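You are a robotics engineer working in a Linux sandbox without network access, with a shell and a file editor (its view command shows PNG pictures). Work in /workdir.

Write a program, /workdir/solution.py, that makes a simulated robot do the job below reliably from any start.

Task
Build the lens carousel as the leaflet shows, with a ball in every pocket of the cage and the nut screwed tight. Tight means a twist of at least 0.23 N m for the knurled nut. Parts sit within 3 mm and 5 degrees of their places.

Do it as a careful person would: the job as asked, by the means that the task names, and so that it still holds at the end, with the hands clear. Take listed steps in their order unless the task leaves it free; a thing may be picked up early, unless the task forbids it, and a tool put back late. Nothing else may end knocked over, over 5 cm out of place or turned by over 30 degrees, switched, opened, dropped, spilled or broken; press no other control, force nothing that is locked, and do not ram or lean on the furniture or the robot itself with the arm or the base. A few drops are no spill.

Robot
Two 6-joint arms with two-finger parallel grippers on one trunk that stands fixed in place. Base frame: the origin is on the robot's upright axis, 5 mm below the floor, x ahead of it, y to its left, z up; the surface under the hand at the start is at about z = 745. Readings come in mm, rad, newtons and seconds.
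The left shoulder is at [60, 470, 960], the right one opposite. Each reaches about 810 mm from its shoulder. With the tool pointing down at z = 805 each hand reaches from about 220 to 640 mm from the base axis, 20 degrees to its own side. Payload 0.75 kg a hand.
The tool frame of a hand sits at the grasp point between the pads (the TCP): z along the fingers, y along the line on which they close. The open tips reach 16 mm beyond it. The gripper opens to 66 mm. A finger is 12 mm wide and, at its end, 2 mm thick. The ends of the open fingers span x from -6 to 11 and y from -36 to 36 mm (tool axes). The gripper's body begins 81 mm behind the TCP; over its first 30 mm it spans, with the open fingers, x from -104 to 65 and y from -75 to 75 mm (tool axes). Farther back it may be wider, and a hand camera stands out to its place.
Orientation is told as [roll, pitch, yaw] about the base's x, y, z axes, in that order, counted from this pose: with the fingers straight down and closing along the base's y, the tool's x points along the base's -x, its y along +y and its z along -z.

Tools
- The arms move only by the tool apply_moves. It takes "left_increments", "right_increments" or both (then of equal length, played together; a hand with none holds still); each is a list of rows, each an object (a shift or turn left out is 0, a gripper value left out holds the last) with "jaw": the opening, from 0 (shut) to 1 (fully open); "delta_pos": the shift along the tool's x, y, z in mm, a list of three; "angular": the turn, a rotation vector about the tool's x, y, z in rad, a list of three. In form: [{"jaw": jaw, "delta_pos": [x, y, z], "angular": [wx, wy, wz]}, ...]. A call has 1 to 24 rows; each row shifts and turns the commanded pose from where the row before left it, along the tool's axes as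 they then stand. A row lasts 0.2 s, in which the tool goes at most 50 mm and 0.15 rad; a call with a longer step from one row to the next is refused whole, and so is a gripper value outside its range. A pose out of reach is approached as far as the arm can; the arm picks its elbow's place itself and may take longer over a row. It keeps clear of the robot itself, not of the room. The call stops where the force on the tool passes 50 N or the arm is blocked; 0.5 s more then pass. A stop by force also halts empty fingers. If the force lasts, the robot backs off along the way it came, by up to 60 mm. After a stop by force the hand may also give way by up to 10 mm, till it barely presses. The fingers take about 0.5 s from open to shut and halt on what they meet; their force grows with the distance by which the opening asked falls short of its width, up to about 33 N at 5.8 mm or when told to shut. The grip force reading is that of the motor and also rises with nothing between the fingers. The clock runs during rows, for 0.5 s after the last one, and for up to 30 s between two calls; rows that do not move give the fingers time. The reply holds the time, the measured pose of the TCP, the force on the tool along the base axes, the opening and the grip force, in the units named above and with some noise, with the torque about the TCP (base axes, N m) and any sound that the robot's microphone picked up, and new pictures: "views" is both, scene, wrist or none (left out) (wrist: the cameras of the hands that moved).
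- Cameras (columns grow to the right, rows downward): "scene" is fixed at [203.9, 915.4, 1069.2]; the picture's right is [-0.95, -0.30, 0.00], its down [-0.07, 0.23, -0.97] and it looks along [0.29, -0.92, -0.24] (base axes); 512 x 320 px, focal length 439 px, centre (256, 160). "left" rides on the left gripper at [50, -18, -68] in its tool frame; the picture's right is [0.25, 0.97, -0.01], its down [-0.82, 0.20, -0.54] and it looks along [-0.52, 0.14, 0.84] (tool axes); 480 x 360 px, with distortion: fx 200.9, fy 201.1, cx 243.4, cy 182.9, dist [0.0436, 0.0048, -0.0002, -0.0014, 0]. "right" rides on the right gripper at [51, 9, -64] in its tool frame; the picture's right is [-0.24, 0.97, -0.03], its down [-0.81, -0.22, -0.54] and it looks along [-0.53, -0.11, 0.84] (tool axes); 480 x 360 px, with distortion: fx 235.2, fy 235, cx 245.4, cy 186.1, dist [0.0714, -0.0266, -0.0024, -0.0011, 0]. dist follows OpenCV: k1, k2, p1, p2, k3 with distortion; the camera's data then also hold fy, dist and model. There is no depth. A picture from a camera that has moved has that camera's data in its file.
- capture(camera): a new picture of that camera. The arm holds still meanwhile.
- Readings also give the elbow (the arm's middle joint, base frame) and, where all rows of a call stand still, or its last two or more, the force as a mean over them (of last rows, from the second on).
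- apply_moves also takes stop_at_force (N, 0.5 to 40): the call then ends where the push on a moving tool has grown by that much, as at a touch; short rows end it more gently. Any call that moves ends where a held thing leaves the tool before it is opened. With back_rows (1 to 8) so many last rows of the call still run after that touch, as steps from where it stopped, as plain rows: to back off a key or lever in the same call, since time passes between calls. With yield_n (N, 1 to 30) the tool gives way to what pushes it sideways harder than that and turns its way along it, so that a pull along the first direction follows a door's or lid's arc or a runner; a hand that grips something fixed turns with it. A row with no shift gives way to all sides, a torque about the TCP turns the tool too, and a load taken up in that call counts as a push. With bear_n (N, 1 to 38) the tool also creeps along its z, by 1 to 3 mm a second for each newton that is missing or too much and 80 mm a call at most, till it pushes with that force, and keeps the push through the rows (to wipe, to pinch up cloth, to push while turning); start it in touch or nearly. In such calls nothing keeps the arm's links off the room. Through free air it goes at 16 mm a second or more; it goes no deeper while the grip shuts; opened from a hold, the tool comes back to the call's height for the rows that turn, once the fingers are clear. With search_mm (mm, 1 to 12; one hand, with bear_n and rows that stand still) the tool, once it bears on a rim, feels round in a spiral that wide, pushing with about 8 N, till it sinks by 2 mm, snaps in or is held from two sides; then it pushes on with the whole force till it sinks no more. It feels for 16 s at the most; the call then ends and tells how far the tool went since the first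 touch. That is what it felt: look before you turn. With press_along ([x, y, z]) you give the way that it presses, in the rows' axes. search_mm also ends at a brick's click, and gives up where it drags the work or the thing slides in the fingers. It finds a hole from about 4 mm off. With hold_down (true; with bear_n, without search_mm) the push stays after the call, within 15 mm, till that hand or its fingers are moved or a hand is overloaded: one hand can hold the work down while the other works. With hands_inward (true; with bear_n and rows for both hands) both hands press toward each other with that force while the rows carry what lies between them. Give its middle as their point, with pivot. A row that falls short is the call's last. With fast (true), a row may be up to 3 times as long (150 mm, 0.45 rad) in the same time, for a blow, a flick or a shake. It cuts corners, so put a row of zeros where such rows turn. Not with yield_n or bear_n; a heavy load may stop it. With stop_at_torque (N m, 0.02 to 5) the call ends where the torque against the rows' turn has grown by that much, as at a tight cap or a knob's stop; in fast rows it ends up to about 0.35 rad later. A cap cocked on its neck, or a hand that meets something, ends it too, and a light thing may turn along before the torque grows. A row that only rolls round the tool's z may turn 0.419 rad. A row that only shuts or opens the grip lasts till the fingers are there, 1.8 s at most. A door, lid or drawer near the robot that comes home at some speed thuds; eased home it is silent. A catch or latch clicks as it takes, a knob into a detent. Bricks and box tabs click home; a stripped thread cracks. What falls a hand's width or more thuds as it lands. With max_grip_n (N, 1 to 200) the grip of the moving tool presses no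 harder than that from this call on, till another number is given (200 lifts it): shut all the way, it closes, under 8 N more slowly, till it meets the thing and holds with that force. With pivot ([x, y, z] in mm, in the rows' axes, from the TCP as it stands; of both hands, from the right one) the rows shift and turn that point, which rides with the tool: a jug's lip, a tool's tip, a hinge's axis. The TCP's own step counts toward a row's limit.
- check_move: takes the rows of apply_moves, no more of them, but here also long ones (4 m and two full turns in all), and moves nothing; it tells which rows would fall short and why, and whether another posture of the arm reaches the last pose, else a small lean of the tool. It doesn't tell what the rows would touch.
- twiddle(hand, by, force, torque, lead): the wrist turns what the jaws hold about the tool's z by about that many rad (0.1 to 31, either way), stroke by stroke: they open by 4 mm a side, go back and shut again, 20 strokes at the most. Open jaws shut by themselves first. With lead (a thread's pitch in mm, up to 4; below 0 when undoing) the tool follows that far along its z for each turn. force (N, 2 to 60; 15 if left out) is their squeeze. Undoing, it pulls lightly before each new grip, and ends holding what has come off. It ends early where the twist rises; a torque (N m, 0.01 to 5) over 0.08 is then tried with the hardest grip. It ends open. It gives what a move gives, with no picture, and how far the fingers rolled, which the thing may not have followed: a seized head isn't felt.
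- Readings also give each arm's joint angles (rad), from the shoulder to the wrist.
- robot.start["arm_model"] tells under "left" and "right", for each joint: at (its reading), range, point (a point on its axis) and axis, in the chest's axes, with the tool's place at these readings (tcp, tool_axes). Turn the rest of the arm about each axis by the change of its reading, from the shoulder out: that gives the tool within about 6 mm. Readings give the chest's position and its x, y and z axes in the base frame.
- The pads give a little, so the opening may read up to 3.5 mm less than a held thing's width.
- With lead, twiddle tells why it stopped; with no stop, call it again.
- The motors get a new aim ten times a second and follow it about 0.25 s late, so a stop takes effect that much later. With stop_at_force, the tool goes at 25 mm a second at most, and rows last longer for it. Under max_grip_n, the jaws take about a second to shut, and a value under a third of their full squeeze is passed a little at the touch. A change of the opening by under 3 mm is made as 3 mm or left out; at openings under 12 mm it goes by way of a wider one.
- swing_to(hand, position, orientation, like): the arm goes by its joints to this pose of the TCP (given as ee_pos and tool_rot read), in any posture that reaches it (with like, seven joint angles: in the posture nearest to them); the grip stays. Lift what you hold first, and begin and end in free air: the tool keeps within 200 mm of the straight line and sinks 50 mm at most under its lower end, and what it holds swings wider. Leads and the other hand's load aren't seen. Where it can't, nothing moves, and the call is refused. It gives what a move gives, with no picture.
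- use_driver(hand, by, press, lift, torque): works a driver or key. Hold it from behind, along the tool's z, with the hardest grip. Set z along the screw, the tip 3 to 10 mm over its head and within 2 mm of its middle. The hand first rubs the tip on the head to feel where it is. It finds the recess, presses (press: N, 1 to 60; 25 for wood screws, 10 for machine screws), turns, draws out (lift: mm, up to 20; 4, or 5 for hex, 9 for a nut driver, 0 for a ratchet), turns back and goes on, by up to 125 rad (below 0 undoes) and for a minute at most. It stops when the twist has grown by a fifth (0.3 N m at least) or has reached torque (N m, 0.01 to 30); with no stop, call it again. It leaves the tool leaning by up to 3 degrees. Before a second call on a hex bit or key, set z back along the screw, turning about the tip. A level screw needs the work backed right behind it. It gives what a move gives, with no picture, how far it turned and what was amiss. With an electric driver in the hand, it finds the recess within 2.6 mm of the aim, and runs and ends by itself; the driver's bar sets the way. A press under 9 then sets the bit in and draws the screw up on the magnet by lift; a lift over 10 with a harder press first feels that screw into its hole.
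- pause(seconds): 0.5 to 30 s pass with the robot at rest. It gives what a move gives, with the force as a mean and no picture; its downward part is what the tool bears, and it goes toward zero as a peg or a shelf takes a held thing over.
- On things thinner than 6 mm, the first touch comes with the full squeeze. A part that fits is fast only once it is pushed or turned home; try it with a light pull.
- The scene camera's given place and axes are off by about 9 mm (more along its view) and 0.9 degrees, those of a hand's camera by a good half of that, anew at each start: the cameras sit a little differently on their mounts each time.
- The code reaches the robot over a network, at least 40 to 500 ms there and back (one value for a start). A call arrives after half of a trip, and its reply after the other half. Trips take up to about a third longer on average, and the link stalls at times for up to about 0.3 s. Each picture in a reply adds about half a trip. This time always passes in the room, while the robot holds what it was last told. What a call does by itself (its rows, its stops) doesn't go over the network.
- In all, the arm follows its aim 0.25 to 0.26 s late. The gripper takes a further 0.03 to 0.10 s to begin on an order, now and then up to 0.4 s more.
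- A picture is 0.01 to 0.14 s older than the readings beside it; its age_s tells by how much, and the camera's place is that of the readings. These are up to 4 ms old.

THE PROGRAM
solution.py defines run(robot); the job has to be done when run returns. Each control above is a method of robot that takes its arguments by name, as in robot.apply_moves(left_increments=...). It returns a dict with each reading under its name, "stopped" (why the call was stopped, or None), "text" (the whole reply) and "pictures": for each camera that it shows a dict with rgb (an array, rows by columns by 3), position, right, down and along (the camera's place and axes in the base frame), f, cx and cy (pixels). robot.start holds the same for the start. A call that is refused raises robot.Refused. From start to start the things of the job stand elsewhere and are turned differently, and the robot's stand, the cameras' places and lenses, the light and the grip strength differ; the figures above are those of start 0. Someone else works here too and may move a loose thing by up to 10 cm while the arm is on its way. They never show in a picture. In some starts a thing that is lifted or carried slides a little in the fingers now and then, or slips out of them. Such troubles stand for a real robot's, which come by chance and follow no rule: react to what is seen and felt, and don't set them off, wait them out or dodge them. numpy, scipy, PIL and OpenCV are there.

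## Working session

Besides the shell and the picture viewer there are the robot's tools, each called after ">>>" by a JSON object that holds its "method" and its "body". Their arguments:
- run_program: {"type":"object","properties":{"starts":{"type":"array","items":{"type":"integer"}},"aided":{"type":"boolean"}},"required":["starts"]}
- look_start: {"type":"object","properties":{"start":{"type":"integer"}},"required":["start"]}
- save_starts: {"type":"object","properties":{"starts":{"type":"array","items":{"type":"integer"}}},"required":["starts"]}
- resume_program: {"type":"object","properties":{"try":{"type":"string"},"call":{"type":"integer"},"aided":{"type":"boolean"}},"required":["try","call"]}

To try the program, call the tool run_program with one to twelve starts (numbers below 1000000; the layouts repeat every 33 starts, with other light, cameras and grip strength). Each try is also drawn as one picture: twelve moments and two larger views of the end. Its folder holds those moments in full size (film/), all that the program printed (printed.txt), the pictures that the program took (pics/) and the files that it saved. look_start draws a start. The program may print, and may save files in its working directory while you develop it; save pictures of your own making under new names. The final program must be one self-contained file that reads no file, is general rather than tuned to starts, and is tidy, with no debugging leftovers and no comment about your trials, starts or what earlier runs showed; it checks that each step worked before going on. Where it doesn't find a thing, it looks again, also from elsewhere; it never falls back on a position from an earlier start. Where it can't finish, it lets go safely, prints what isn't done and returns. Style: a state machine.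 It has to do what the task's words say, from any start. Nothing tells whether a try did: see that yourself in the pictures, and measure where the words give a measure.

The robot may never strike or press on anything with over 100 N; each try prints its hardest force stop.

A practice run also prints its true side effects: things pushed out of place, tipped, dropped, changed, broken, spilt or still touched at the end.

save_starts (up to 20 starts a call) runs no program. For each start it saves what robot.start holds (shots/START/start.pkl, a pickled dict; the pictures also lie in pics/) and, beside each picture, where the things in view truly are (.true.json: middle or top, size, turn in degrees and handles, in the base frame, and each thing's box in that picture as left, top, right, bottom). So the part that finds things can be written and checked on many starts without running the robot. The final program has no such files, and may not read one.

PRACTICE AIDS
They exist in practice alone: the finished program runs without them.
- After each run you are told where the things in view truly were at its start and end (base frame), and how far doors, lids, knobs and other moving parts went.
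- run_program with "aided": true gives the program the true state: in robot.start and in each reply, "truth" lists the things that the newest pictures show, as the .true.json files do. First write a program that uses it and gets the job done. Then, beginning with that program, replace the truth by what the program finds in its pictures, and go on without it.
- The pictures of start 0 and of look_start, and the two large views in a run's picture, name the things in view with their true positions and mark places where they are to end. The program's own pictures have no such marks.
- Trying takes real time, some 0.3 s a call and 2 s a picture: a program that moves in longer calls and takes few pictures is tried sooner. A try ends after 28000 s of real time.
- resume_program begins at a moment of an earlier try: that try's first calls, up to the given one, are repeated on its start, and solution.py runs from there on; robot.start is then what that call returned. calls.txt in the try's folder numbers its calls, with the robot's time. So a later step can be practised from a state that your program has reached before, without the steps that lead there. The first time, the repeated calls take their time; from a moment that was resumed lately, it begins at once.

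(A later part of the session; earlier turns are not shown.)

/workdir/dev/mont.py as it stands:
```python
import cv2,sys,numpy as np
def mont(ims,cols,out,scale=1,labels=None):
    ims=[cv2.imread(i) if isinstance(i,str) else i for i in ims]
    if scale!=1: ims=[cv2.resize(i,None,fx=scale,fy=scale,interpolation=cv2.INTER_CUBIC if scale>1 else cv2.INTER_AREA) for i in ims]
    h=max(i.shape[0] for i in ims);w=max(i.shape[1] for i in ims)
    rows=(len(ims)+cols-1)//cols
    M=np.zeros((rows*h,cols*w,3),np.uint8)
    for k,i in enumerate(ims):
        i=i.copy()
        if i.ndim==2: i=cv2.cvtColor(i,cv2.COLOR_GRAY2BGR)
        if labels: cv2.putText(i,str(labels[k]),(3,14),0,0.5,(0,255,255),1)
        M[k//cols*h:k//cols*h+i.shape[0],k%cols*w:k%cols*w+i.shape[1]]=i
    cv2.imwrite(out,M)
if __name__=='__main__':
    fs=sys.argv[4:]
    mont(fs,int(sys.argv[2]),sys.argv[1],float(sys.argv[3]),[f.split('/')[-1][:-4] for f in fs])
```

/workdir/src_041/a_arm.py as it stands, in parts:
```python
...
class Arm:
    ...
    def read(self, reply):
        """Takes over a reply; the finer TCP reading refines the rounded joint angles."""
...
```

>>> {"method": "run_program", "body": {"starts": [173,174,175,176,177,178,179,180,181,182]}}

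```text
start 173: the program ran to its end; ended at 1003 s after 656 calls; force stops 0; side effects: none; picture: runs/045_start173/film.png
truly, at the start (base frame, mm): spindle base middle [429.0, 242.0, 791.0], turned -87.0 degrees; grooved race middle [498.0, 36.0, 769.0], turned -96.0 degrees; bronze bush middle [278.0, -69.0, 771.0], turned 54.0 degrees; ball cage middle [558.0, -137.0, 765.0], turned 46.0 degrees; steel ball middle [285.0, 508.0, 766.0], turned 17.0 degrees; steel ball middle [279.0, 472.0, 766.0], turned 0.0 degrees; steel ball middle [502.0, 462.0, 766.0], turned -168.0 degrees; steel ball middle [416.0, 378.0, 772.0], turned 5.0 degrees; steel ball middle [290.0, 435.0, 766.0], turned -6.0 degrees; steel ball middle [277.0, 374.0, 766.0], turned 45.0 degrees; steel ball middle [317.0, 351.0, 766.0], turned -92.0 degrees; steel ball middle [501.0, 395.0, 766.0], turned -163.0 degrees; steel ball middle [363.0, 372.0, 772.0], turned -89.0 degrees; thrust disc middle [360.0, 26.0, 764.0], turned -21.0 degrees; acacia platter middle [395.0, 505.0, 771.0], turned -142.0 degrees; brass washer middle [400.0, -143.0, 767.0], turned -106.0 degrees
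truly, at the end (base frame, mm): spindle base middle [265.0, 194.0, 791.0], turned -88.0 degrees; grooved race middle [264.0, 195.0, 769.0], turned -160.0 degrees; ball cage middle [265.0, 195.0, 779.0], turned 127.0 degrees; acacia platter middle [265.0, 195.0, 801.0], turned 158.0 degrees; brass washer middle [265.0, 195.0, 816.0], turned -112.0 degrees; knurled nut middle [265.0, 194.0, 825.0], turned 37.0 degrees; platter board middle [370.0, 485.0, 758.0], turned -90.0 degrees
The carousel is built and the nut is tightened to 0.35 N m.

start 174: the program ran to its end; ended at 981 s after 700 calls; force stops 0; side effects: none; picture: runs/045_start174/film.png
truly, at the start (base frame, mm): spindle base middle [515.0, 72.0, 790.0], turned -80.0 degrees; grooved race middle [559.0, -153.0, 768.0], turned 85.0 degrees; bronze bush middle [353.0, -200.0, 779.0], turned 69.0 degrees; ball cage middle [427.0, -116.0, 763.0], turned -112.0 degrees; steel ball middle [334.0, 421.0, 765.0], turned -90.0 degrees; steel ball middle [357.0, 405.0, 765.0], turned 68.0 degrees; steel ball middle [345.0, 324.0, 765.0], turned -68.0 degrees; steel ball middle [341.0, 258.0, 771.0], turned -27.0 degrees; steel ball middle [598.0, 248.0, 765.0], turned 133.0 degrees; steel ball middle [563.0, 255.0, 765.0], turned -23.0 degrees; steel ball middle [475.0, 210.0, 765.0], turned 107.0 degrees; steel ball middle [624.0, 318.0, 755.0], turned 157.0 degrees; steel ball middle [593.0, 376.0, 765.0], turned -22.0 degrees; thrust disc middle [570.0, -344.0, 762.0], turned 6.0 degrees; acacia platter middle [480.0, 359.0, 770.0], turned -40.0 degrees; brass washer middle [407.0, -300.0, 765.0], turned -120.0 degrees
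truly, at the end (base frame, mm): spindle base middle [372.0, 84.0, 790.0], turned -48.0 degrees; grooved race middle [372.0, 83.0, 768.0], turned 78.0 degrees; ball cage middle [372.0, 84.0, 778.0], turned -96.0 degrees; acacia platter middle [372.0, 83.0, 801.0], turned -80.0 degrees; brass washer middle [372.0, 84.0, 818.0], turned -133.0 degrees; knurled nut middle [372.0, 84.0, 828.0], turned 32.0 degrees; platter board middle [454.0, 336.0, 756.0], turned -88.0 degrees; bearing board middle [475.0, -205.0, 759.0], turned -105.0 degrees
The carousel is built and the nut is tightened to 0.36 N m.

start 175: the program ran to its end; ended at 1061 s after 670 calls; force stops 0; side effects: none; picture: runs/045_start175/film.png
truly, at the start (base frame, mm): spindle base middle [433.0, 92.0, 779.0], turned -85.0 degrees; grooved race middle [484.0, -108.0, 756.0], turned 92.0 degrees; bronze bush middle [296.0, -315.0, 767.0], turned -61.0 degrees; ball cage middle [549.0, -293.0, 752.0], turned 27.0 degrees; steel ball middle [303.0, 450.0, 758.0], turned -92.0 degrees; steel ball middle [287.0, 393.0, 753.0], turned 30.0 degrees; steel ball middle [291.0, 276.0, 753.0], turned 50.0 degrees; steel ball middle [312.0, 232.0, 753.0], turned -159.0 degrees; steel ball middle [331.0, 305.0, 753.0], turned -98.0 degrees; steel ball middle [548.0, 228.0, 753.0], turned -12.0 degrees; steel ball middle [379.0, 242.0, 753.0], turned 176.0 degrees; steel ball middle [319.0, 346.0, 753.0], turned 46.0 degrees; steel ball middle [487.0, 246.0, 753.0], turned -28.0 degrees; thrust disc middle [343.0, -119.0, 751.0], turned 40.0 degrees; acacia platter middle [441.0, 356.0, 758.0], turned -70.0 degrees; brass washer middle [382.0, -298.0, 754.0], turned 97.0 degrees
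truly, at the end (base frame, mm): spindle base middle [376.0, 54.0, 779.0], turned -78.0 degrees; grooved race middle [376.0, 54.0, 756.0], turned 157.0 degrees; acacia platter middle [377.0, 54.0, 789.0], turned -104.0 degrees; brass washer middle [376.0, 54.0, 806.0], turned 119.0 degrees; knurled nut middle [376.0, 54.0, 815.0], turned 28.0 degrees; platter board middle [415.0, 333.0, 744.0], turned -92.0 degrees; bearing board middle [416.0, -189.0, 747.0], turned -87.0 degrees
The carousel is built and the nut is tightened to 0.36 N m.

start 176: the program ran to its end; ended at 874 s after 677 calls; force stops 0; side effects: none; picture: runs/045_start176/film.png
truly, at the start (base frame, mm): spindle base middle [480.0, 181.0, 777.0], turned -103.0 degrees; grooved race middle [571.0, -16.0, 757.0], turned -108.0 degrees; bronze bush middle [381.0, -169.0, 767.0], turned 59.0 degrees; ball cage middle [541.0, -142.0, 752.0], turned -174.0 degrees; steel ball middle [315.0, 554.0, 758.0], turned -85.0 degrees; steel ball middle [319.0, 511.0, 758.0], turned -85.0 degrees; steel ball middle [587.0, 337.0, 745.0], turned -100.0 degrees; steel ball middle [396.0, 586.0, 754.0], turned 125.0 degrees; steel ball middle [460.0, 368.0, 754.0], turned -72.0 degrees; steel ball middle [345.0, 334.0, 754.0], turned 14.0 degrees; steel ball middle [428.0, 360.0, 759.0], turned 47.0 degrees; steel ball middle [524.0, 361.0, 759.0], turned 80.0 degrees; steel ball middle [579.0, 408.0, 745.0], turned -54.0 degrees; thrust disc middle [445.0, 15.0, 752.0], turned 74.0 degrees; acacia platter middle [450.0, 485.0, 758.0], turned -29.0 degrees; brass washer middle [434.0, -152.0, 754.0], turned -92.0 degrees
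truly, at the end (base frame, mm): spindle base middle [349.0, 193.0, 777.0], turned -101.0 degrees; grooved race middle [349.0, 194.0, 757.0], turned -80.0 degrees; ball cage middle [349.0, 194.0, 766.0], turned -124.0 degrees; acacia platter middle [349.0, 194.0, 787.0], turned -80.0 degrees; brass washer middle [348.0, 193.0, 802.0], turned -99.0 degrees; knurled nut middle [349.0, 193.0, 811.0], turned -87.0 degrees; platter board middle [429.0, 460.0, 746.0], turned -85.0 degrees
The carousel is built and the nut is tightened to 0.35 N m.

start 177: the program ran to its end; ended at 1033 s after 668 calls; force stops 0; side effects: none; picture: runs/045_start177/film.png
truly, at the start (base frame, mm): spindle base middle [485.0, 40.0, 788.0], turned -163.0 degrees; grooved race middle [557.0, -165.0, 766.0], turned -60.0 degrees; bronze bush middle [445.0, -284.0, 777.0], turned -130.0 degrees; ball cage middle [684.0, -296.0, 758.0], turned 45.0 degrees; steel ball middle [256.0, 390.0, 767.0], turned -77.0 degrees; steel ball middle [537.0, 227.0, 763.0], turned 29.0 degrees; steel ball middle [276.0, 299.0, 767.0], turned -77.0 degrees; steel ball middle [385.0, 193.0, 763.0], turned -3.0 degrees; steel ball middle [266.0, 344.0, 767.0], turned -178.0 degrees; steel ball middle [521.0, 337.0, 763.0], turned 42.0 degrees; steel ball middle [527.0, 278.0, 763.0], turned 122.0 degrees; steel ball middle [431.0, 202.0, 763.0], turned -174.0 degrees; steel ball middle [500.0, 195.0, 763.0], turned 20.0 degrees; thrust disc middle [426.0, -191.0, 760.0], turned -165.0 degrees; acacia platter middle [409.0, 335.0, 767.0], turned 64.0 degrees; brass washer middle [490.0, -359.0, 763.0], turned -95.0 degrees
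truly, at the end (base frame, mm): spindle base middle [392.0, 30.0, 788.0], turned -144.0 degrees; grooved race middle [393.0, 30.0, 766.0], turned -59.0 degrees; ball cage middle [393.0, 29.0, 775.0], turned 85.0 degrees; acacia platter middle [393.0, 30.0, 798.0], turned 32.0 degrees; brass washer middle [392.0, 30.0, 814.0], turned -58.0 degrees; knurled nut middle [392.0, 30.0, 824.0], turned -61.0 degrees; platter board middle [389.0, 307.0, 754.0], turned -77.0 degrees; bearing board middle [507.0, -246.0, 757.0], turned -78.0 degrees
The carousel is built and the nut is tightened to 0.37 N m.

start 178: the program ran to its end; ended at 830 s after 638 calls; force stops 0; side effects: none; picture: runs/045_start178/film.png
truly, at the start (base frame, mm): spindle base middle [436.0, 64.0, 791.0], turned -95.0 degrees; grooved race middle [482.0, -136.0, 768.0], turned -103.0 degrees; bronze bush middle [302.0, -331.0, 779.0], turned -5.0 degrees; ball cage middle [520.0, -347.0, 763.0], turned -58.0 degrees; steel ball middle [314.0, 425.0, 765.0], turned 74.0 degrees; steel ball middle [309.0, 371.0, 765.0], turned -112.0 degrees; steel ball middle [470.0, 242.0, 765.0], turned 98.0 degrees; steel ball middle [335.0, 460.0, 765.0], turned -149.0 degrees; steel ball middle [274.0, 277.0, 765.0], turned 74.0 degrees; steel ball middle [424.0, 266.0, 765.0], turned -30.0 degrees; steel ball middle [371.0, 223.0, 765.0], turned -123.0 degrees; steel ball middle [302.0, 224.0, 765.0], turned -19.0 degrees; steel ball middle [509.0, 232.0, 765.0], turned -16.0 degrees; thrust disc middle [335.0, -121.0, 762.0], turned 32.0 degrees; acacia platter middle [527.0, 412.0, 770.0], turned -83.0 degrees; brass washer middle [350.0, -309.0, 765.0], turned 105.0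 degrees
truly, at the end (base frame, mm): spindle base middle [434.0, 68.0, 791.0], turned -97.0 degrees; grooved race middle [435.0, 67.0, 768.0], turned -125.0 degrees; ball cage middle [434.0, 68.0, 778.0], turned 4.0 degrees; acacia platter middle [434.0, 67.0, 802.0], turned -124.0 degrees; brass washer middle [434.0, 67.0, 819.0], turned 73.0 degrees; knurled nut middle [434.0, 68.0, 829.0], turned -174.0 degrees; platter board middle [410.0, 329.0, 756.0], turned -91.0 degrees; bearing board middle [401.0, -201.0, 759.0], turned -94.0 degrees
The carousel is built and the nut is tightened to 0.36 N m.

start 179: the program ran to its end; ended at 1131 s after 728 calls; force stops 0; side effects: none; picture: runs/045_start179/film.png
truly, at the start (base frame, mm): spindle base middle [476.0, -14.0, 784.0], turned -100.0 degrees; grooved race middle [517.0, -196.0, 761.0], turned -75.0 degrees; bronze bush middle [375.0, -341.0, 773.0], turned -40.0 degrees; ball cage middle [533.0, -344.0, 757.0], turned 11.0 degrees; steel ball middle [399.0, 355.0, 758.0], turned 148.0 degrees; steel ball middle [544.0, 121.0, 758.0], turned 79.0 degrees; steel ball middle [390.0, 297.0, 758.0], turned 179.0 degrees; steel ball middle [619.0, 242.0, 758.0], turned 94.0 degrees; steel ball middle [421.0, 160.0, 758.0], turned 11.0 degrees; steel ball middle [573.0, 187.0, 758.0], turned 100.0 degrees; steel ball middle [413.0, 403.0, 758.0], turned -23.0 degrees; steel ball middle [477.0, 152.0, 758.0], turned 11.0 degrees; steel ball middle [351.0, 149.0, 758.0], turned -177.0 degrees; thrust disc middle [374.0, -209.0, 756.0], turned -38.0 degrees; acacia platter middle [508.0, 283.0, 763.0], turned 163.0 degrees; brass washer middle [421.0, -392.0, 759.0], turned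 109.0 degrees
truly, at the end (base frame, mm): spindle base middle [386.0, -26.0, 784.0], turned -115.0 degrees; grooved race middle [387.0, -27.0, 761.0], turned -80.0 degrees; bronze bush middle [386.0, -26.0, 788.0], turned 7.0 degrees; ball cage middle [387.0, -26.0, 771.0], turned 40.0 degrees; acacia platter middle [386.0, -25.0, 796.0], turned 124.0 degrees; brass washer middle [386.0, -26.0, 812.0], turned 178.0 degrees; knurled nut middle [386.0, -26.0, 823.0], turned -118.0 degrees; bearing board middle [453.0, -277.0, 752.0], turned -85.0 degrees; platter board middle [481.0, 260.0, 749.0], turned -92.0 degrees
The carousel is built and the nut is tightened to 0.36 N m.

start 180: the program ran to its end; ended at 2396 s after 1338 calls; force stops 0; side effects: none; picture: runs/045_start180/film.png
truly, at the start (base frame, mm): spindle base middle [460.0, 95.0, 775.0], turned -81.0 degrees; grooved race middle [511.0, -96.0, 753.0], turned 67.0 degrees; bronze bush middle [425.0, -201.0, 764.0], turned 131.0 degrees; ball cage middle [508.0, -235.0, 748.0], turned 62.0 degrees; steel ball middle [336.0, 262.0, 750.0], turned -12.0 degrees; steel ball middle [365.0, 433.0, 750.0], turned 172.0 degrees; steel ball middle [331.0, 420.0, 750.0], turned 80.0 degrees; steel ball middle [478.0, 273.0, 750.0], turned 77.0 degrees; steel ball middle [569.0, 289.0, 750.0], turned -180.0 degrees; steel ball middle [585.0, 362.0, 750.0], turned 2.0 degrees; steel ball middle [486.0, 243.0, 750.0], turned -15.0 degrees; steel ball middle [594.0, 394.0, 750.0], turned 166.0 degrees; thrust disc middle [373.0, -88.0, 747.0], turned -143.0 degrees; acacia platter middle [485.0, 397.0, 754.0], turned 53.0 degrees; brass washer middle [397.0, -267.0, 750.0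], turned 95.0 degrees; knurled nut middle [312.0, -275.0, 750.0], turned 3.0 degrees
truly, at the end (base frame, mm): spindle base middle [349.0, 76.0, 775.0], turned -48.0 degrees; grooved race middle [349.0, 75.0, 753.0], turned 55.0 degrees; ball cage middle [348.0, 75.0, 762.0], turned 96.0 degrees; acacia platter middle [349.0, 76.0, 786.0], turned 8.0 degrees; brass washer middle [349.0, 77.0, 815.0], turned 88.0 degrees; knurled nut middle [312.0, -277.0, 750.0], turned 3.0 degrees; platter board middle [455.0, 379.0, 741.0], turned -94.0 degrees; bearing board middle [440.0, -163.0, 744.0], turned -91.0 degrees
Not done: the washer is not in place; the nut is not in place; the nut is not tight

start 181: the program ran to its end; ended at 1178 s after 832 calls; force stops 0; side effects: none; picture: runs/045_start181/film.png
truly, at the start (base frame, mm): spindle base middle [522.0, 19.0, 782.0], turned -83.0 degrees; grooved race middle [526.0, -190.0, 761.0], turned -84.0 degrees; bronze bush middle [368.0, -320.0, 771.0], turned 112.0 degrees; ball cage middle [585.0, -336.0, 756.0], turned -100.0 degrees; steel ball middle [347.0, 390.0, 758.0], turned 91.0 degrees; steel ball middle [358.0, 338.0, 758.0], turned 155.0 degrees; steel ball middle [363.0, 278.0, 758.0], turned -55.0 degrees; steel ball middle [347.0, 244.0, 762.0], turned -86.0 degrees; steel ball middle [355.0, 184.0, 758.0], turned -111.0 degrees; steel ball middle [395.0, 165.0, 762.0], turned -86.0 degrees; steel ball middle [552.0, 194.0, 758.0], turned -84.0 degrees; steel ball middle [587.0, 226.0, 758.0], turned 66.0 degrees; steel ball middle [343.0, 133.0, 749.0], turned -85.0 degrees; thrust disc middle [390.0, -186.0, 756.0], turned -149.0 degrees; acacia platter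 middle [476.0, 304.0, 763.0], turned -40.0 degrees; brass washer middle [416.0, -357.0, 758.0], turned 75.0 degrees
truly, at the end (base frame, mm): spindle base middle [399.0, 31.0, 782.0], turned -94.0 degrees; grooved race middle [399.0, 32.0, 761.0], turned -93.0 degrees; acacia platter middle [400.0, 32.0, 792.0], turned -59.0 degrees; brass washer middle [400.0, 32.0, 808.0], turned 80.0 degrees; knurled nut middle [399.0, 31.0, 817.0], turned 81.0 degrees; platter board middle [453.0, 283.0, 750.0], turned -86.0 degrees; bearing board middle [456.0, -256.0, 753.0], turned -90.0 degrees
The carousel is built and the nut is tightened to 0.42 N m.

start 182: the program ran to its end; ended at 1937 s after 1247 calls; force stops 0; side effects: none; picture: runs/045_start182/film.png
truly, at the start (base frame, mm): spindle base middle [398.0, 46.0, 778.0], turned -74.0 degrees; grooved race middle [465.0, -137.0, 757.0], turned -88.0 degrees; bronze bush middle [293.0, -321.0, 767.0], turned -16.0 degrees; ball cage middle [468.0, -274.0, 752.0], turned 49.0 degrees; steel ball middle [239.0, 444.0, 754.0], turned -146.0 degrees; steel ball middle [383.0, 453.0, 754.0], turned 164.0 degrees; steel ball middle [277.0, 341.0, 754.0], turned -96.0 degrees; steel ball middle [256.0, 302.0, 758.0], turned -91.0 degrees; steel ball middle [258.0, 212.0, 754.0], turned -115.0 degrees; steel ball middle [483.0, 198.0, 754.0], turned 8.0 degrees; steel ball middle [402.0, 153.0, 745.0], turned 48.0 degrees; steel ball middle [388.0, 210.0, 754.0], turned 134.0 degrees; steel ball middle [492.0, 309.0, 754.0], turned 6.0 degrees; thrust disc middle [339.0, -136.0, 752.0], turned 111.0 degrees; acacia platter middle [388.0, 349.0, 758.0], turned 60.0 degrees; brass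 washer middle [363.0, -306.0, 754.0], turned -85.0 degrees
truly, at the end (base frame, mm): spindle base middle [395.0, 59.0, 778.0], turned -74.0 degrees; grooved race middle [395.0, 59.0, 757.0], turned -106.0 degrees; bronze bush middle [396.0, 59.0, 781.0], turned -13.0 degrees; ball cage middle [396.0, 59.0, 766.0], turned 82.0 degrees; steel ball middle [838.0, 721.0, 745.0], turned -6.0 degrees; steel ball middle [355.0, 73.0, 765.0], turned 19.0 degrees; steel ball middle [404.0, 17.0, 765.0], turned -82.0 degrees; steel ball middle [429.0, 32.0, 766.0], turned -145.0 degrees; steel ball middle [439.0, 60.0, 766.0], turned 111.0 degrees; steel ball middle [428.0, 88.0, 765.0], turned 20.0 degrees; steel ball middle [375.0, 21.0, 765.0], turned 68.0 degrees; steel ball middle [356.0, 43.0, 765.0], turned 9.0 degrees; thrust disc middle [341.0, -139.0, 752.0], turned 110.0 degrees; acacia platter middle [387.0, 349.0, 758.0], turned 59.0 degrees; brass washer middle [362.0, -309.0, 754.0], turned -86.0 degrees; knurled nut middle [281.0, -268.0, 754.0], turned -75.0 degrees
Not done: the ball is not in place; the disc is not in place; the platter is not in place; the washer is not in place; the nut is not in place; the nut is not tight
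```

```bash
cd /workdir && ls runs/045_start180/pics | grep png | sed 's/_left.png/l/;s/_right.png/r/' | sort -n | awk '$1+0>480 && $1+0<680' | tr '\n' ' '; echo; ls runs/045_start182/pics | grep png | sed 's/_left.png/l/;s/_right.png/r/' | sort -n | awk '$1+0>120 && $1+0<480' | tr '\n' ' '; ls runs/045_start182/film runs/045_start180/film | tr '\n' ' '
```

```text
496r 498r 502l 504l 505r 507l 509l 517l 520l 521r 537l 539l 542r 544r 546r 548r 557r 559r 571r 573r 576l 578l 580l 582l 585l 587l 589l 591l 594r 596r 599l 601l 604r 606r 610l 612l 615r 617r 620l 622l 624l 626l 628l 630l 632l 634l 638r 640r 643l 645l 648r 650r 652r 654r 657l 659l 661l 664l 667r 669r 671r 673r 675r 677r 679r 
122l 126r 128r 130r 132r 143r 146r 163r 165r 167r 169r 170l 173r 175r 185r 188r 189l 208r 211r 214l 216l 219l 221l 228l 233l 242l 244l 247l 249l 251l 253l 262l 266l 280l 282l 284l 286l 288l 290l 293l 295l 297l 299l 301l 303l 305l 307l 310l 312l 314l 316l 318l 320l 329l 333l 344l 346l 349l 351l 353l 355l 357l 359l 361l 363l 365l 367l 376l 380l 387l 390l 392l 394l 396l 398l 400l 402l 404l 406l 415l 418l 426l 428l 430l 432l 435l 437l 439l 441l 443l 445l 447l 449l 451l 453l 456l 458l 460l 462l 464l 466l 468l 470l 474l 477l runs/045_start180/film: 00_0s.png 01_50s.png 02_126s.png 03_245s.png 04_374s.png 05_575s.png 06_788s.png 07_977s.png 08_1204s.png 09_1647s.png 10_2032s.png 11_2396s.png  runs/045_start182/film: 00_0s.png 01_50s.png 02_125s.png 03_198s.png 04_307s.png 05_471s.png 06_718s.png 07_883s.png 08_1085s.png 09_1335s.png 10_1648s.png 11_1937s.png 
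```

```bash
cd /workdir/runs && A=045_start180/pics; B=045_start182/pics; python /workdir/dev/mont.py /workdir/tmp/m.png 4 0.8 $A/559_right.png $A/571_right.png $A/576_left.png $A/578_left.png $B/219_left.png $B/228_left.png $B/244_left.png $B/253_left.png $B/262_left.png $B/266_left.png $B/282_left.png $B/286_left.png
```

```text
(no output)
```

View /workdir/tmp/m.png

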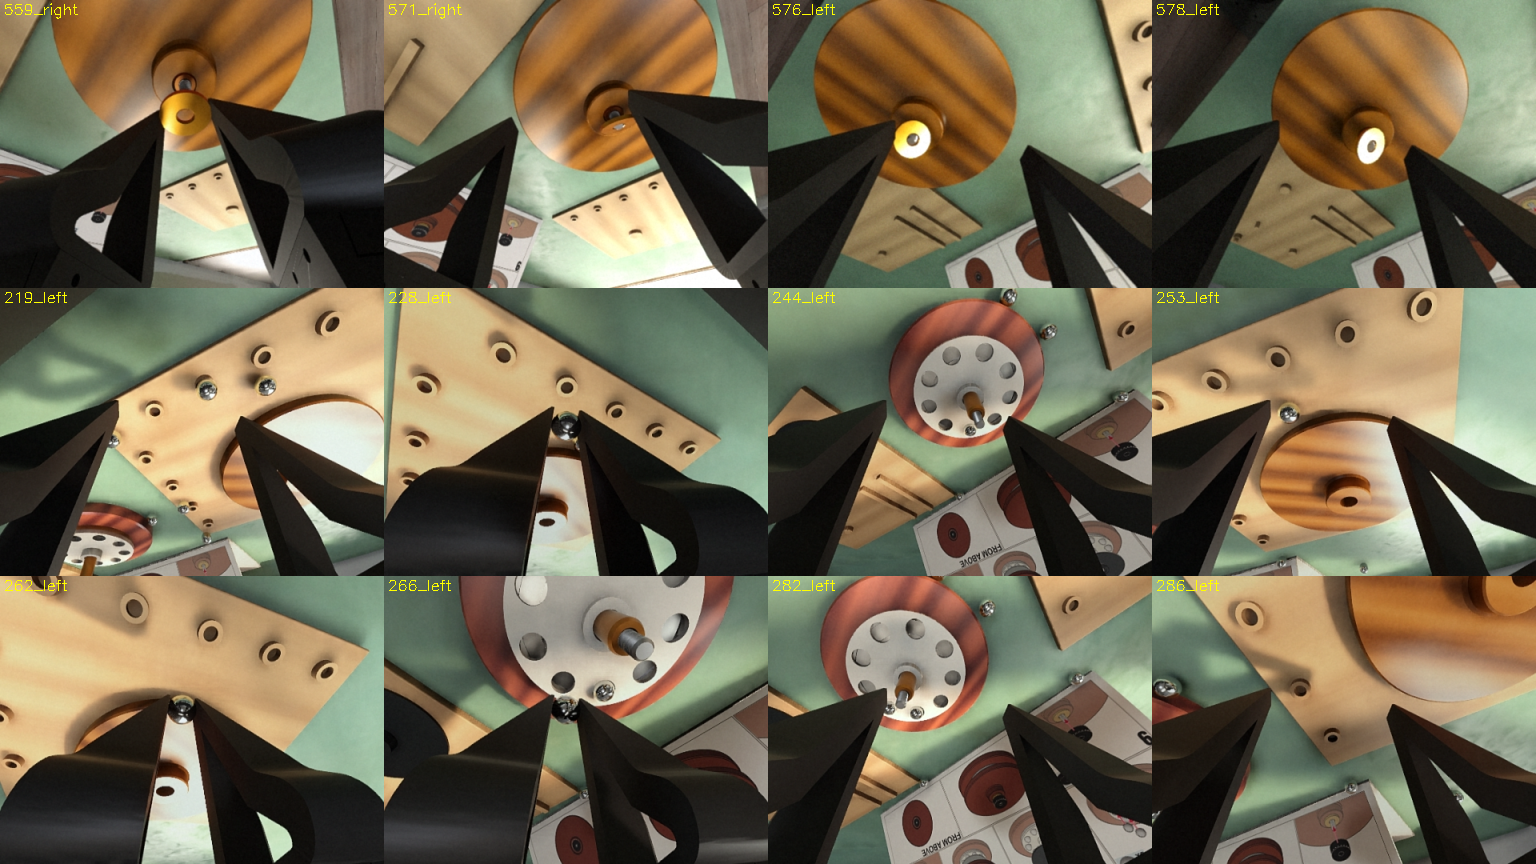

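```bash
cd /workdir/runs && B=045_start182/pics; python /workdir/dev/mont.py /workdir/tmp/m.png 3 1 $B/189_left.png $B/216_left.png $B/221_left.png $B/228_left.png $B/233_left.png $B/251_left.png; grep -l "board comes up" */log.txt */printed.txt | tr '\n' ' '; python - <<'E'
import glob,numpy as np,re
G=[]
for f in sorted(glob.glob('/workdir/runs/0[34]*/log.txt')):
    L=open(f).read().splitlines()
    for i,l in enumerate(L):
        if l.startswith('  grip ball') and i+1<len(L) and L[i+1].startswith('   mv'):
            F=eval('['+L[i+1].split('F [')[1].split(']')[0]+']');e=np.array(l.split('[')[1][:-1].split(),float)
            G.append((float(l.split()[2]),*e,F[2]))
G=np.array(G);print(len(G));print(np.percentile(G,[0,0.5,2,10,50,90,98,99.5,100],axis=0).round(1))
E
```

```text
686
[[-17.2  -4.1  -2.4  -4.7  -6.5]
 [-16.5  -2.9  -2.2  -3.4  -4. ]
 [-15.4  -2.   -1.6  -2.2  -3.7]
 [ -1.8  -1.2  -1.1  -1.3  -3.4]
 [ -1.6  -0.1  -0.1  -0.2  -2.6]
 [ -1.5   1.1   0.8   0.8  -1.9]
 [ -1.4   2.1   1.5   2.2  -1.6]
 [ -1.3   2.7   1.7   3.3  -1.1]
 [ -1.1   3.2   2.1   7.   -0.7]]
```

View /workdir/tmp/m.png

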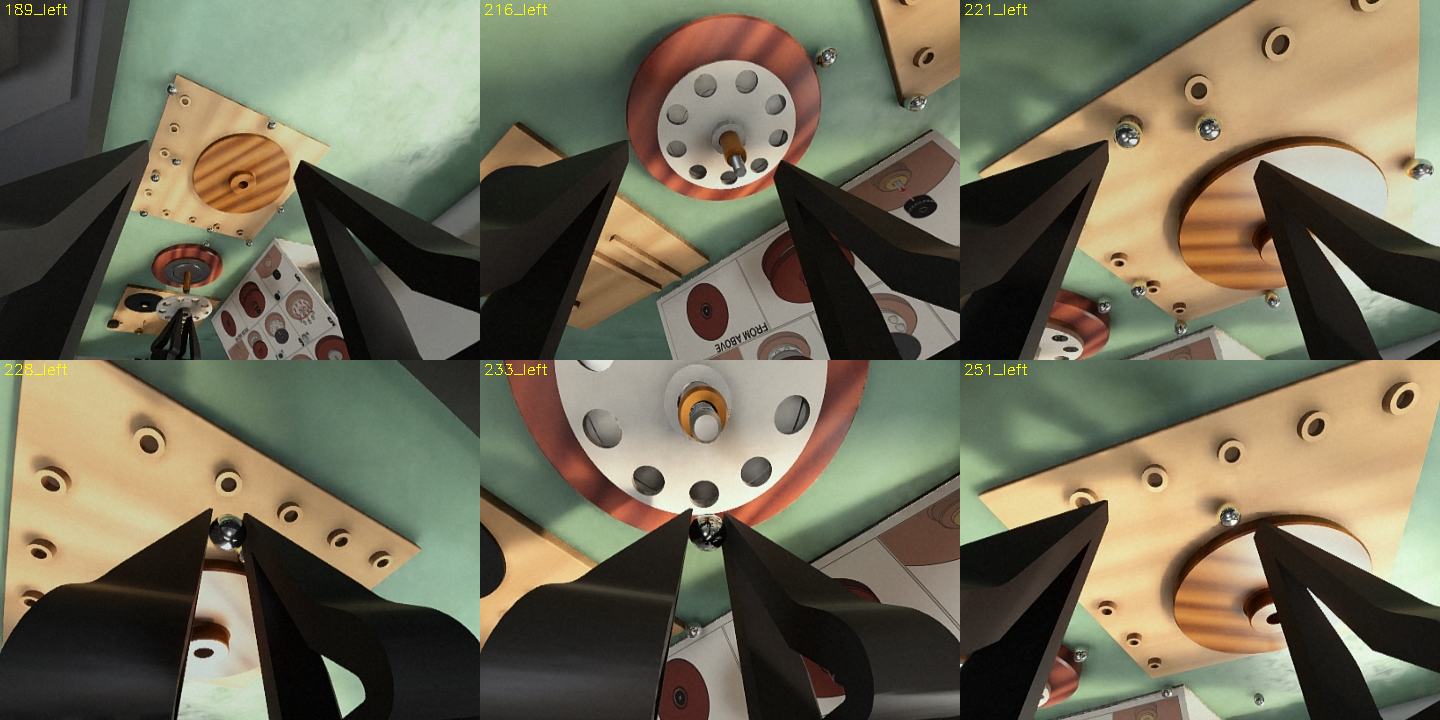

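```bash
cd /workdir && wc -l src/[a-m]_*.py && cat src/e_hand.py
```

```text
   331 src/a_arm.py
   212 src/b_cam.py
   460 src/c_parts.py
   278 src/d_scene.py
   270 src/e_hand.py
   547 src/f_job.py
  2098 total
# ---------------------------------------------------------------- hands

@dataclass(frozen=True)
class Grip:
    """How a part is held, at nominal size."""
    width: float  # of what is between the pads
    height: float  # of the fingertips' lowest corner over the part's foot, or over a toppled part's middle
    room: float  # how much wider the jaws open to take it
    aside: float = 0.0  # how far from its axis it is taken


GRIPS = {BASE: Grip(8, 34, 22), RACE: Grip(22.5, 1, 18, 44.7), BUSH: Grip(16, 22, 16), CAGE: Grip(28, 5.5, 16),
         BALL: Grip(16, 4.2, 9), DISC: Grip(28, 3.5, 16), PLATTER: Grip(45, 13.5, 16), WASHER: Grip(28, -2.5, 13),
         NUT: Grip(32, 4, 12), TOPPLED: Grip(16, -4.5, 14)}
HEAVY = (RACE, DISC, PLATTER)
LEANS = 0.08 * np.r_[0:11, -2:-9:-2]
UTMOST_LEANS = -0.64, 1.0  # at which the gripper stays off the table while it holds the upright bush
REGRIP = 3.0  # the cost of having to take a part twice


def hold_pose(part, heading, lean, side=1):
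    """The hand's pose when it holds the part."""
    grip = GRIPS[part.kind]
    foot, slant = (part.middle, np.eye(3)) if part.kind is TOPPLED else (part.foot, turn(np.cross(UP, part.axes[:, 2])))
    offset = part.size * np.array([0, side * grip.aside, grip.height]) + [7 * np.sin(lean), 0, 5.6 * abs(np.sin(lean))]
    return foot + slant @ turn(heading * UP) @ offset, slant @ attitude(heading, lean)


def righting_lean(axis):
    """The lean at which a bush with this axis in the hand's frame is upright enough to stand, or None."""
    lean = np.arctan2(-axis[0], -axis[2])
    return np.clip(lean, *UTMOST_LEANS) if abs(np.clip(lean, *UTMOST_LEANS) - lean) < 0.16 else None


def jaw_opening(part):
    return GRIPS[part.kind].width * part.size + GRIPS[part.kind].room


class Hand:
    """An arm with its camera and its load, moving among the things of the scene."""

    def __init__(self, robot, side):
        self.arm = Arm(robot, side)
        self.camera = Camera(self.arm)
        self.scene = None
        self.load = None  # the part that is held, placed in the fingertips' frame
        self.source = None  # while it can be put back: that part as it lay, and the hand's axes when it took it
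        self.lifting_reach = 535.0  # of the wrist; beyond it the shoulder may be too weak for a wide part

    def carried(self, pose=None):
        tip, axes = pose or self.arm.pose()
        return replace(self.load, foot=tip + axes @ self.load.foot, axes=axes @ self.load.axes)

    def note_load(self, part):
        tip, axes = self.arm.pose()
        self.load = replace(part, foot=(part.foot - tip) @ axes, axes=axes.T @ part.axes)

    def clearance(self, obstacles, pose, opening, loaded=True):
        """How far the fingers, the gripper's body, the camera and the load stay from the obstacles."""
        tip, axes = pose
        points = (obstacles - tip) @ axes
        x, y, depth = points[:, 0], abs(points[:, 1]), -points[:, 2]
        fingers = [-depth, depth - 95, x - np.minimum(5.6 + 0.3 * depth, 24), -x - np.minimum(4 + 0.5 * depth, 35),
                   y - opening / 2 - np.minimum(2.2 + 0.45 * depth, 27.5), opening / 2 + 0.09 * depth - y]
        body = [92 - depth, abs(x) - 38, y - 75]
        handle = [112 - depth, x, -135 - x, y - 45]
        gaps = [np.max(box, 0).min() for box in (fingers, body, handle)]
        gaps.append(np.linalg.norm(points - (self.camera.place - TIP), axis=1).min() - 16)
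        gaps.append(tip[2] + ((HULL[HULL[:, 2] < -50] - TIP) @ axes[2]).min() - self.scene.table - 20)
        if self.load and loaded:
            gaps.append(self.carried(pose).distance(obstacles).min())
        return min(gaps)

    def stance(self, part, leans, sides=(1,), lift=30.0, stack=True, drawbacks=None):
        """The best way for this hand to hold a part where it is: cost, heading, lean and side."""
        obstacles = self.scene.obstacles(part, stack)
        obstacles = obstacles[np.argsort(flat(obstacles - part.foot) - obstacles[:, 2])[:1200]]
        outward = bearing(part.foot - self.arm.shoulder)
        best = np.inf, outward, leans[0], sides[0]
        for lean, side, swing in lattice(leans, sides, sorted(np.linspace(-2.6, 2.6, 27), key=abs)):
            cost = lean ** 2 + 0.02 * swing ** 2 + 0.1 * (abs(swing) > 1.7)
            if cost >= best[0]:
                continue
            tip, axes = pose = hold_pose(part, outward + swing, lean, side)
            if self.arm.reaches(tip + lift * UP, axes) and self.arm.reaches(tip, axes):
                cost += 0.02 * max(0, 6 - self.clearance(obstacles, pose, jaw_opening(part), False)) ** 2
                if part.kind in HEAVY:
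                    cost += 0.0004 * max(0, flat(self.arm.wrist(*pose)) - self.lifting_reach) ** 2
                best = min(best, (cost + (drawbacks(pose) if drawbacks else 0), outward + swing, lean, side))
        return best

    def stance_across(self, bush):
        """The best way to hold a toppled bush: across its axis, and if possible so slanted that it can be stood up."""
        def drawbacks(pose):
            axis = bush.axes[:, 2] @ pose[1]
            return np.inf if abs(axis[1]) > 0.11 else REGRIP * (righting_lean(axis) is None)

        return self.stance(bush, LEANS, drawbacks=drawbacks)

    def travel(self, tip, axes, step=45.0):
        """Up, over and down, at the lowest height at which hand and load clear everything."""
        arm, obstacles = self.arm, self.scene.obstacles()
        start, start_axes = arm.pose()
        floor = self.scene.table + (42 if BUSH in self.scene.stack else 68)
        floor += start[2] - self.carried().foot[2] if self.load else 0
        for height in np.arange(max(min(start[2], tip[2]), floor), self.scene.table + 330, 12):
            first, last = (arm.within_reach(at_height(point, max(height, point[2])), turned)
                           for point, turned in ((start, start_axes), (tip, axes)))
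            path = arm.path(arm.solve(*first), last, 18)
            if path and all(arm.crowding(q) < 3 and self.clearance(obstacles, arm.pose(q), arm.opening) > 13
                            for q in path):
                break
        else:
            raise Trouble(f"the {arm.side} hand finds no clear way")
        if first[0][2] > start[2] + 3:
            arm.move(*first, step=min(step, 18) if self.load else step)
        arm.move(*last, step=step)
        if last[0][2] > tip[2] + 3:
            arm.move(*arm.within_reach(tip, axes), step=25)

    def park(self):
        """Out of the other hand's way, facing the base."""
        tip = np.array([280, 500 * self.arm.sign, self.scene.table + 230])
        axes = attitude(bearing(self.scene.base.foot - tip))
        if np.linalg.norm(self.arm.tip - tip) > 40 or np.linalg.norm(self.arm.pose()[1] - axes) > 0.5:
            self.travel(tip, axes)
            self.arm.set_jaw(FULL_OPENING)

    def study(self, point, distance, swing=0.0, spread=30.0):
        """Two close views of a place, from as steeply above as the arm allows."""
        arm, obstacles, views = self.arm, self.scene.obstacles(), []
        heading = bearing(point - arm.shoulder) + swing
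        axes = attitude(heading, np.arcsin(np.clip((flat(point - arm.shoulder) - WRIST_REACH - 40) / 300, 0, 0.7)))
        side = np.sign((arm.tip - point) @ axes[:, 1] + 1e-6)
        if arm.tip[2] < self.scene.table + 95 and self.clearance(obstacles, arm.pose(), FULL_OPENING) < 8:
            self.rise(100)
        arm.set_jaw(FULL_OPENING)
        for aside in (spread * side, -spread * side):
            tip = point + axes @ ([0.45 * distance, aside, -distance] - (self.camera.place - TIP) * [1, 0, 1])
            while self.clearance(obstacles, arm.within_reach(tip, axes), arm.opening) < 14:
                tip += 4 * (UP - direction(heading))
            self.travel(*arm.within_reach(tip, axes))
            views.append(self.camera.look())
        return views

    def study_stack(self):
        return self.study(self.scene.base.world(30 * UP), 165)

    def rise(self, height):
        """Straight up to this height over the table."""
        tip, axes = self.arm.tip, self.arm.goal[1]
        if tip[2] < self.scene.table + height:
            self.arm.move(*self.arm.within_reach(at_height(tip, self.scene.table + height), axes), step=15)

    def drawbacks(self, part, views, swing):
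        """A cost for poses: what shows under the fingertips, and after a failed try, keeping to the old heading."""
        top = TopView(views, part.foot - 80, part.foot + 80, 0.8)
        tones, edges, _ = top.plane(part.foot[2] + 5)
        board = likeness(tones, WOOD) * (part.foot[2] < self.scene.table + 4)
        clutter = (np.hypot(*edges) + 0.6 * board) * (not part.kind.wide)
        reach = jaw_opening(part) / 2 + np.arange(-1, 6.0)
        soles = lattice(np.arange(-7, 9.0), np.r_[-reach, reach], [0])
        favoured = direction(bearing(part.foot - self.arm.shoulder) + 2 * swing)
        return lambda pose: (0.5 * sample(clutter, top.pixels(pose[0] + soles @ pose[1].T)).mean()
                             + abs(swing) * (favoured @ pose[1][:, 1]) ** 2)

    def close_on(self, part, tip, axes):
        """Lowers the open fingers round a part and shuts them."""
        arm = self.arm
        above = np.clip(part.foot[2] + part.size * part.kind.height - hold_pose(part, 0, 0)[0][2], 0, 25) + 5
        arm.set_jaw(jaw_opening(part))
        self.travel(tip + (above + 12) * UP, axes)
        arm.settle(tip + above * UP)
        if arm.descend(tip) > 4.5:
            raise Trouble(f"the fingers do not get down beside the {part.kind.name}")
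        arm.set_jaw(0)
        log('  grip', part.kind.name, arm.opening - GRIPS[part.kind].width * part.size, 'e', arm.tip - tip)  #D

    def holds(self, part):
        return -5.5 < self.arm.opening - GRIPS[part.kind].width * part.size < 2

    def check_grip(self, part):
        if not self.holds(part):
            raise Trouble(f"the {part.kind.name} is not in the fingers")

    def pick(self, part, tip, axes):
        self.close_on(part, tip, axes)
        self.check_grip(part)
        self.note_load(part)
        self.load.foot[1] = (part.foot - tip) @ axes[:, 1]  # the jaws have centred it
        self.source = part, axes
        self.scene.loose.remove(part)
        opening = self.arm.opening
        self.arm.move(*self.arm.within_reach(tip + 30 * UP, axes), step=10)
        if part.kind is BALL and self.arm.reading("force")[2] < -4.6 and abs(self.arm.opening - opening) > 0.05:
            raise Trouble("the board comes up with the ball")
        self.check_load()

    def check_load(self):
        """Measures how the load sits in the fingers; returns the view."""
        self.check_grip(self.load)
        view, guess = self.camera.look(), self.carried()

        def near(start):
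            return fit(start, [view], shift=2, rise=1.5, tilt=0.05 * (guess.kind is not BALL),
                       reaches=(12, 8, 5, 3, 2, 1.5) if guess.kind.wide else (6, 4, 2, 1.5))

        part = near(guess)
        if part.score < 0.35 and guess.kind is not BALL:
            slides = lattice(np.arange(-7, 7.1, 0.7), [0], np.arange(-3, 6.1, 1.5)) @ self.arm.pose()[1].T
            part = max(part, near(snap(guess, [view], slides)), key=lambda part: part.score)
        log('  load', part.kind.name, (part.foot - guess.foot) @ self.arm.pose()[1], 'at', (part.foot - self.arm.tip) @ self.arm.pose()[1], 'tilt', np.degrees(part.tilt), 'score', part.score, part.foot, truth(part.kind.name)[:1])  #D
        if part.score > 0.25:
            self.note_load(part)
        return view

    def pose_for(self, foot, axes=None):
        """The pose that brings the load's foot to a place; a tilted load is set upright."""
        if axes is None:
            axes = self.arm.goal[1]
        elif self.load.kind not in (BALL, TOPPLED):
            axes = turn(np.cross(axes @ self.load.axes[:, 2], UP)) @ axes
        return foot - axes @ self.load.foot, axes

    def let_go(self, wider=7.0):
        """Opens the jaws a little and draws the hand up."""
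        self.load = None
        self.arm.set_jaw(self.arm.opening + wider + 2)
        self.rise(100)

    def put_back(self):
        """Sets the load down where it was taken."""
        arm, (part, axes) = self.arm, self.source
        if flat(self.carried().foot - part.foot) > 40:
            self.travel(*self.pose_for(part.foot + 30 * UP, axes), step=20)
            arm.settle(self.pose_for(part.foot + 10 * UP)[0])
        arm.move(*arm.within_reach(*self.pose_for(part.foot, axes)), step=6, learn=0, press=2)
        self.scene.loose.append(self.carried())
        self.let_go()

    def set_down(self, part, axes):
        """Sets the load down elsewhere, with the hand turned as given, so that it comes to lie as that part."""
        tip = part.foot - axes @ self.load.foot
        self.travel(tip + 30 * UP, axes, step=20)
        self.arm.settle(tip + 14 * UP, 3, 2)
        self.arm.move(tip, step=5, learn=0, press=4)
        self.scene.loose.append(part)
        self.let_go()

    def feel_past(self, gate, spacing, steps=24):
        """Lowers the load past a rim; if it lands on it, slides it round in a spiral till it sinks."""
        turns = np.sqrt(np.arange(steps))
        press = flat(gate - self.arm.shoulder) / 55
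        self.arm.move(*self.pose_for(gate - 6 * UP), step=5, learn=0)
        for offset in 0.55 * spacing * turns[:, None] * direction(3.6 * turns):
            self.check_grip(self.load)
            if self.carried().foot[2] < gate[2] - 3:
                log('  past', self.load.kind.name, round((flat(offset) / 0.55 / spacing) ** 2), (self.carried().foot - gate) @ turn(bearing(-self.arm.goal[1][:, 0]) * UP), truth(self.load.kind.name), truth('base'))  #D
                return True
            self.arm.move(*self.pose_for(gate + offset), step=6, learn=SIDEWAYS_ONLY / 2, press=press)
        return False

    def lower(self, height):
        """Lowers the load along the spindle, to the given height or till it is held up."""
        while True:
            foot = self.carried().foot
            level = max(height, foot[2] - 14)
            self.arm.move(*self.pose_for(at_height(foot, level)), step=7, learn=SIDEWAYS_ONLY)
            if level == height or self.carried().foot[2] > level + 4.5:
                return
```

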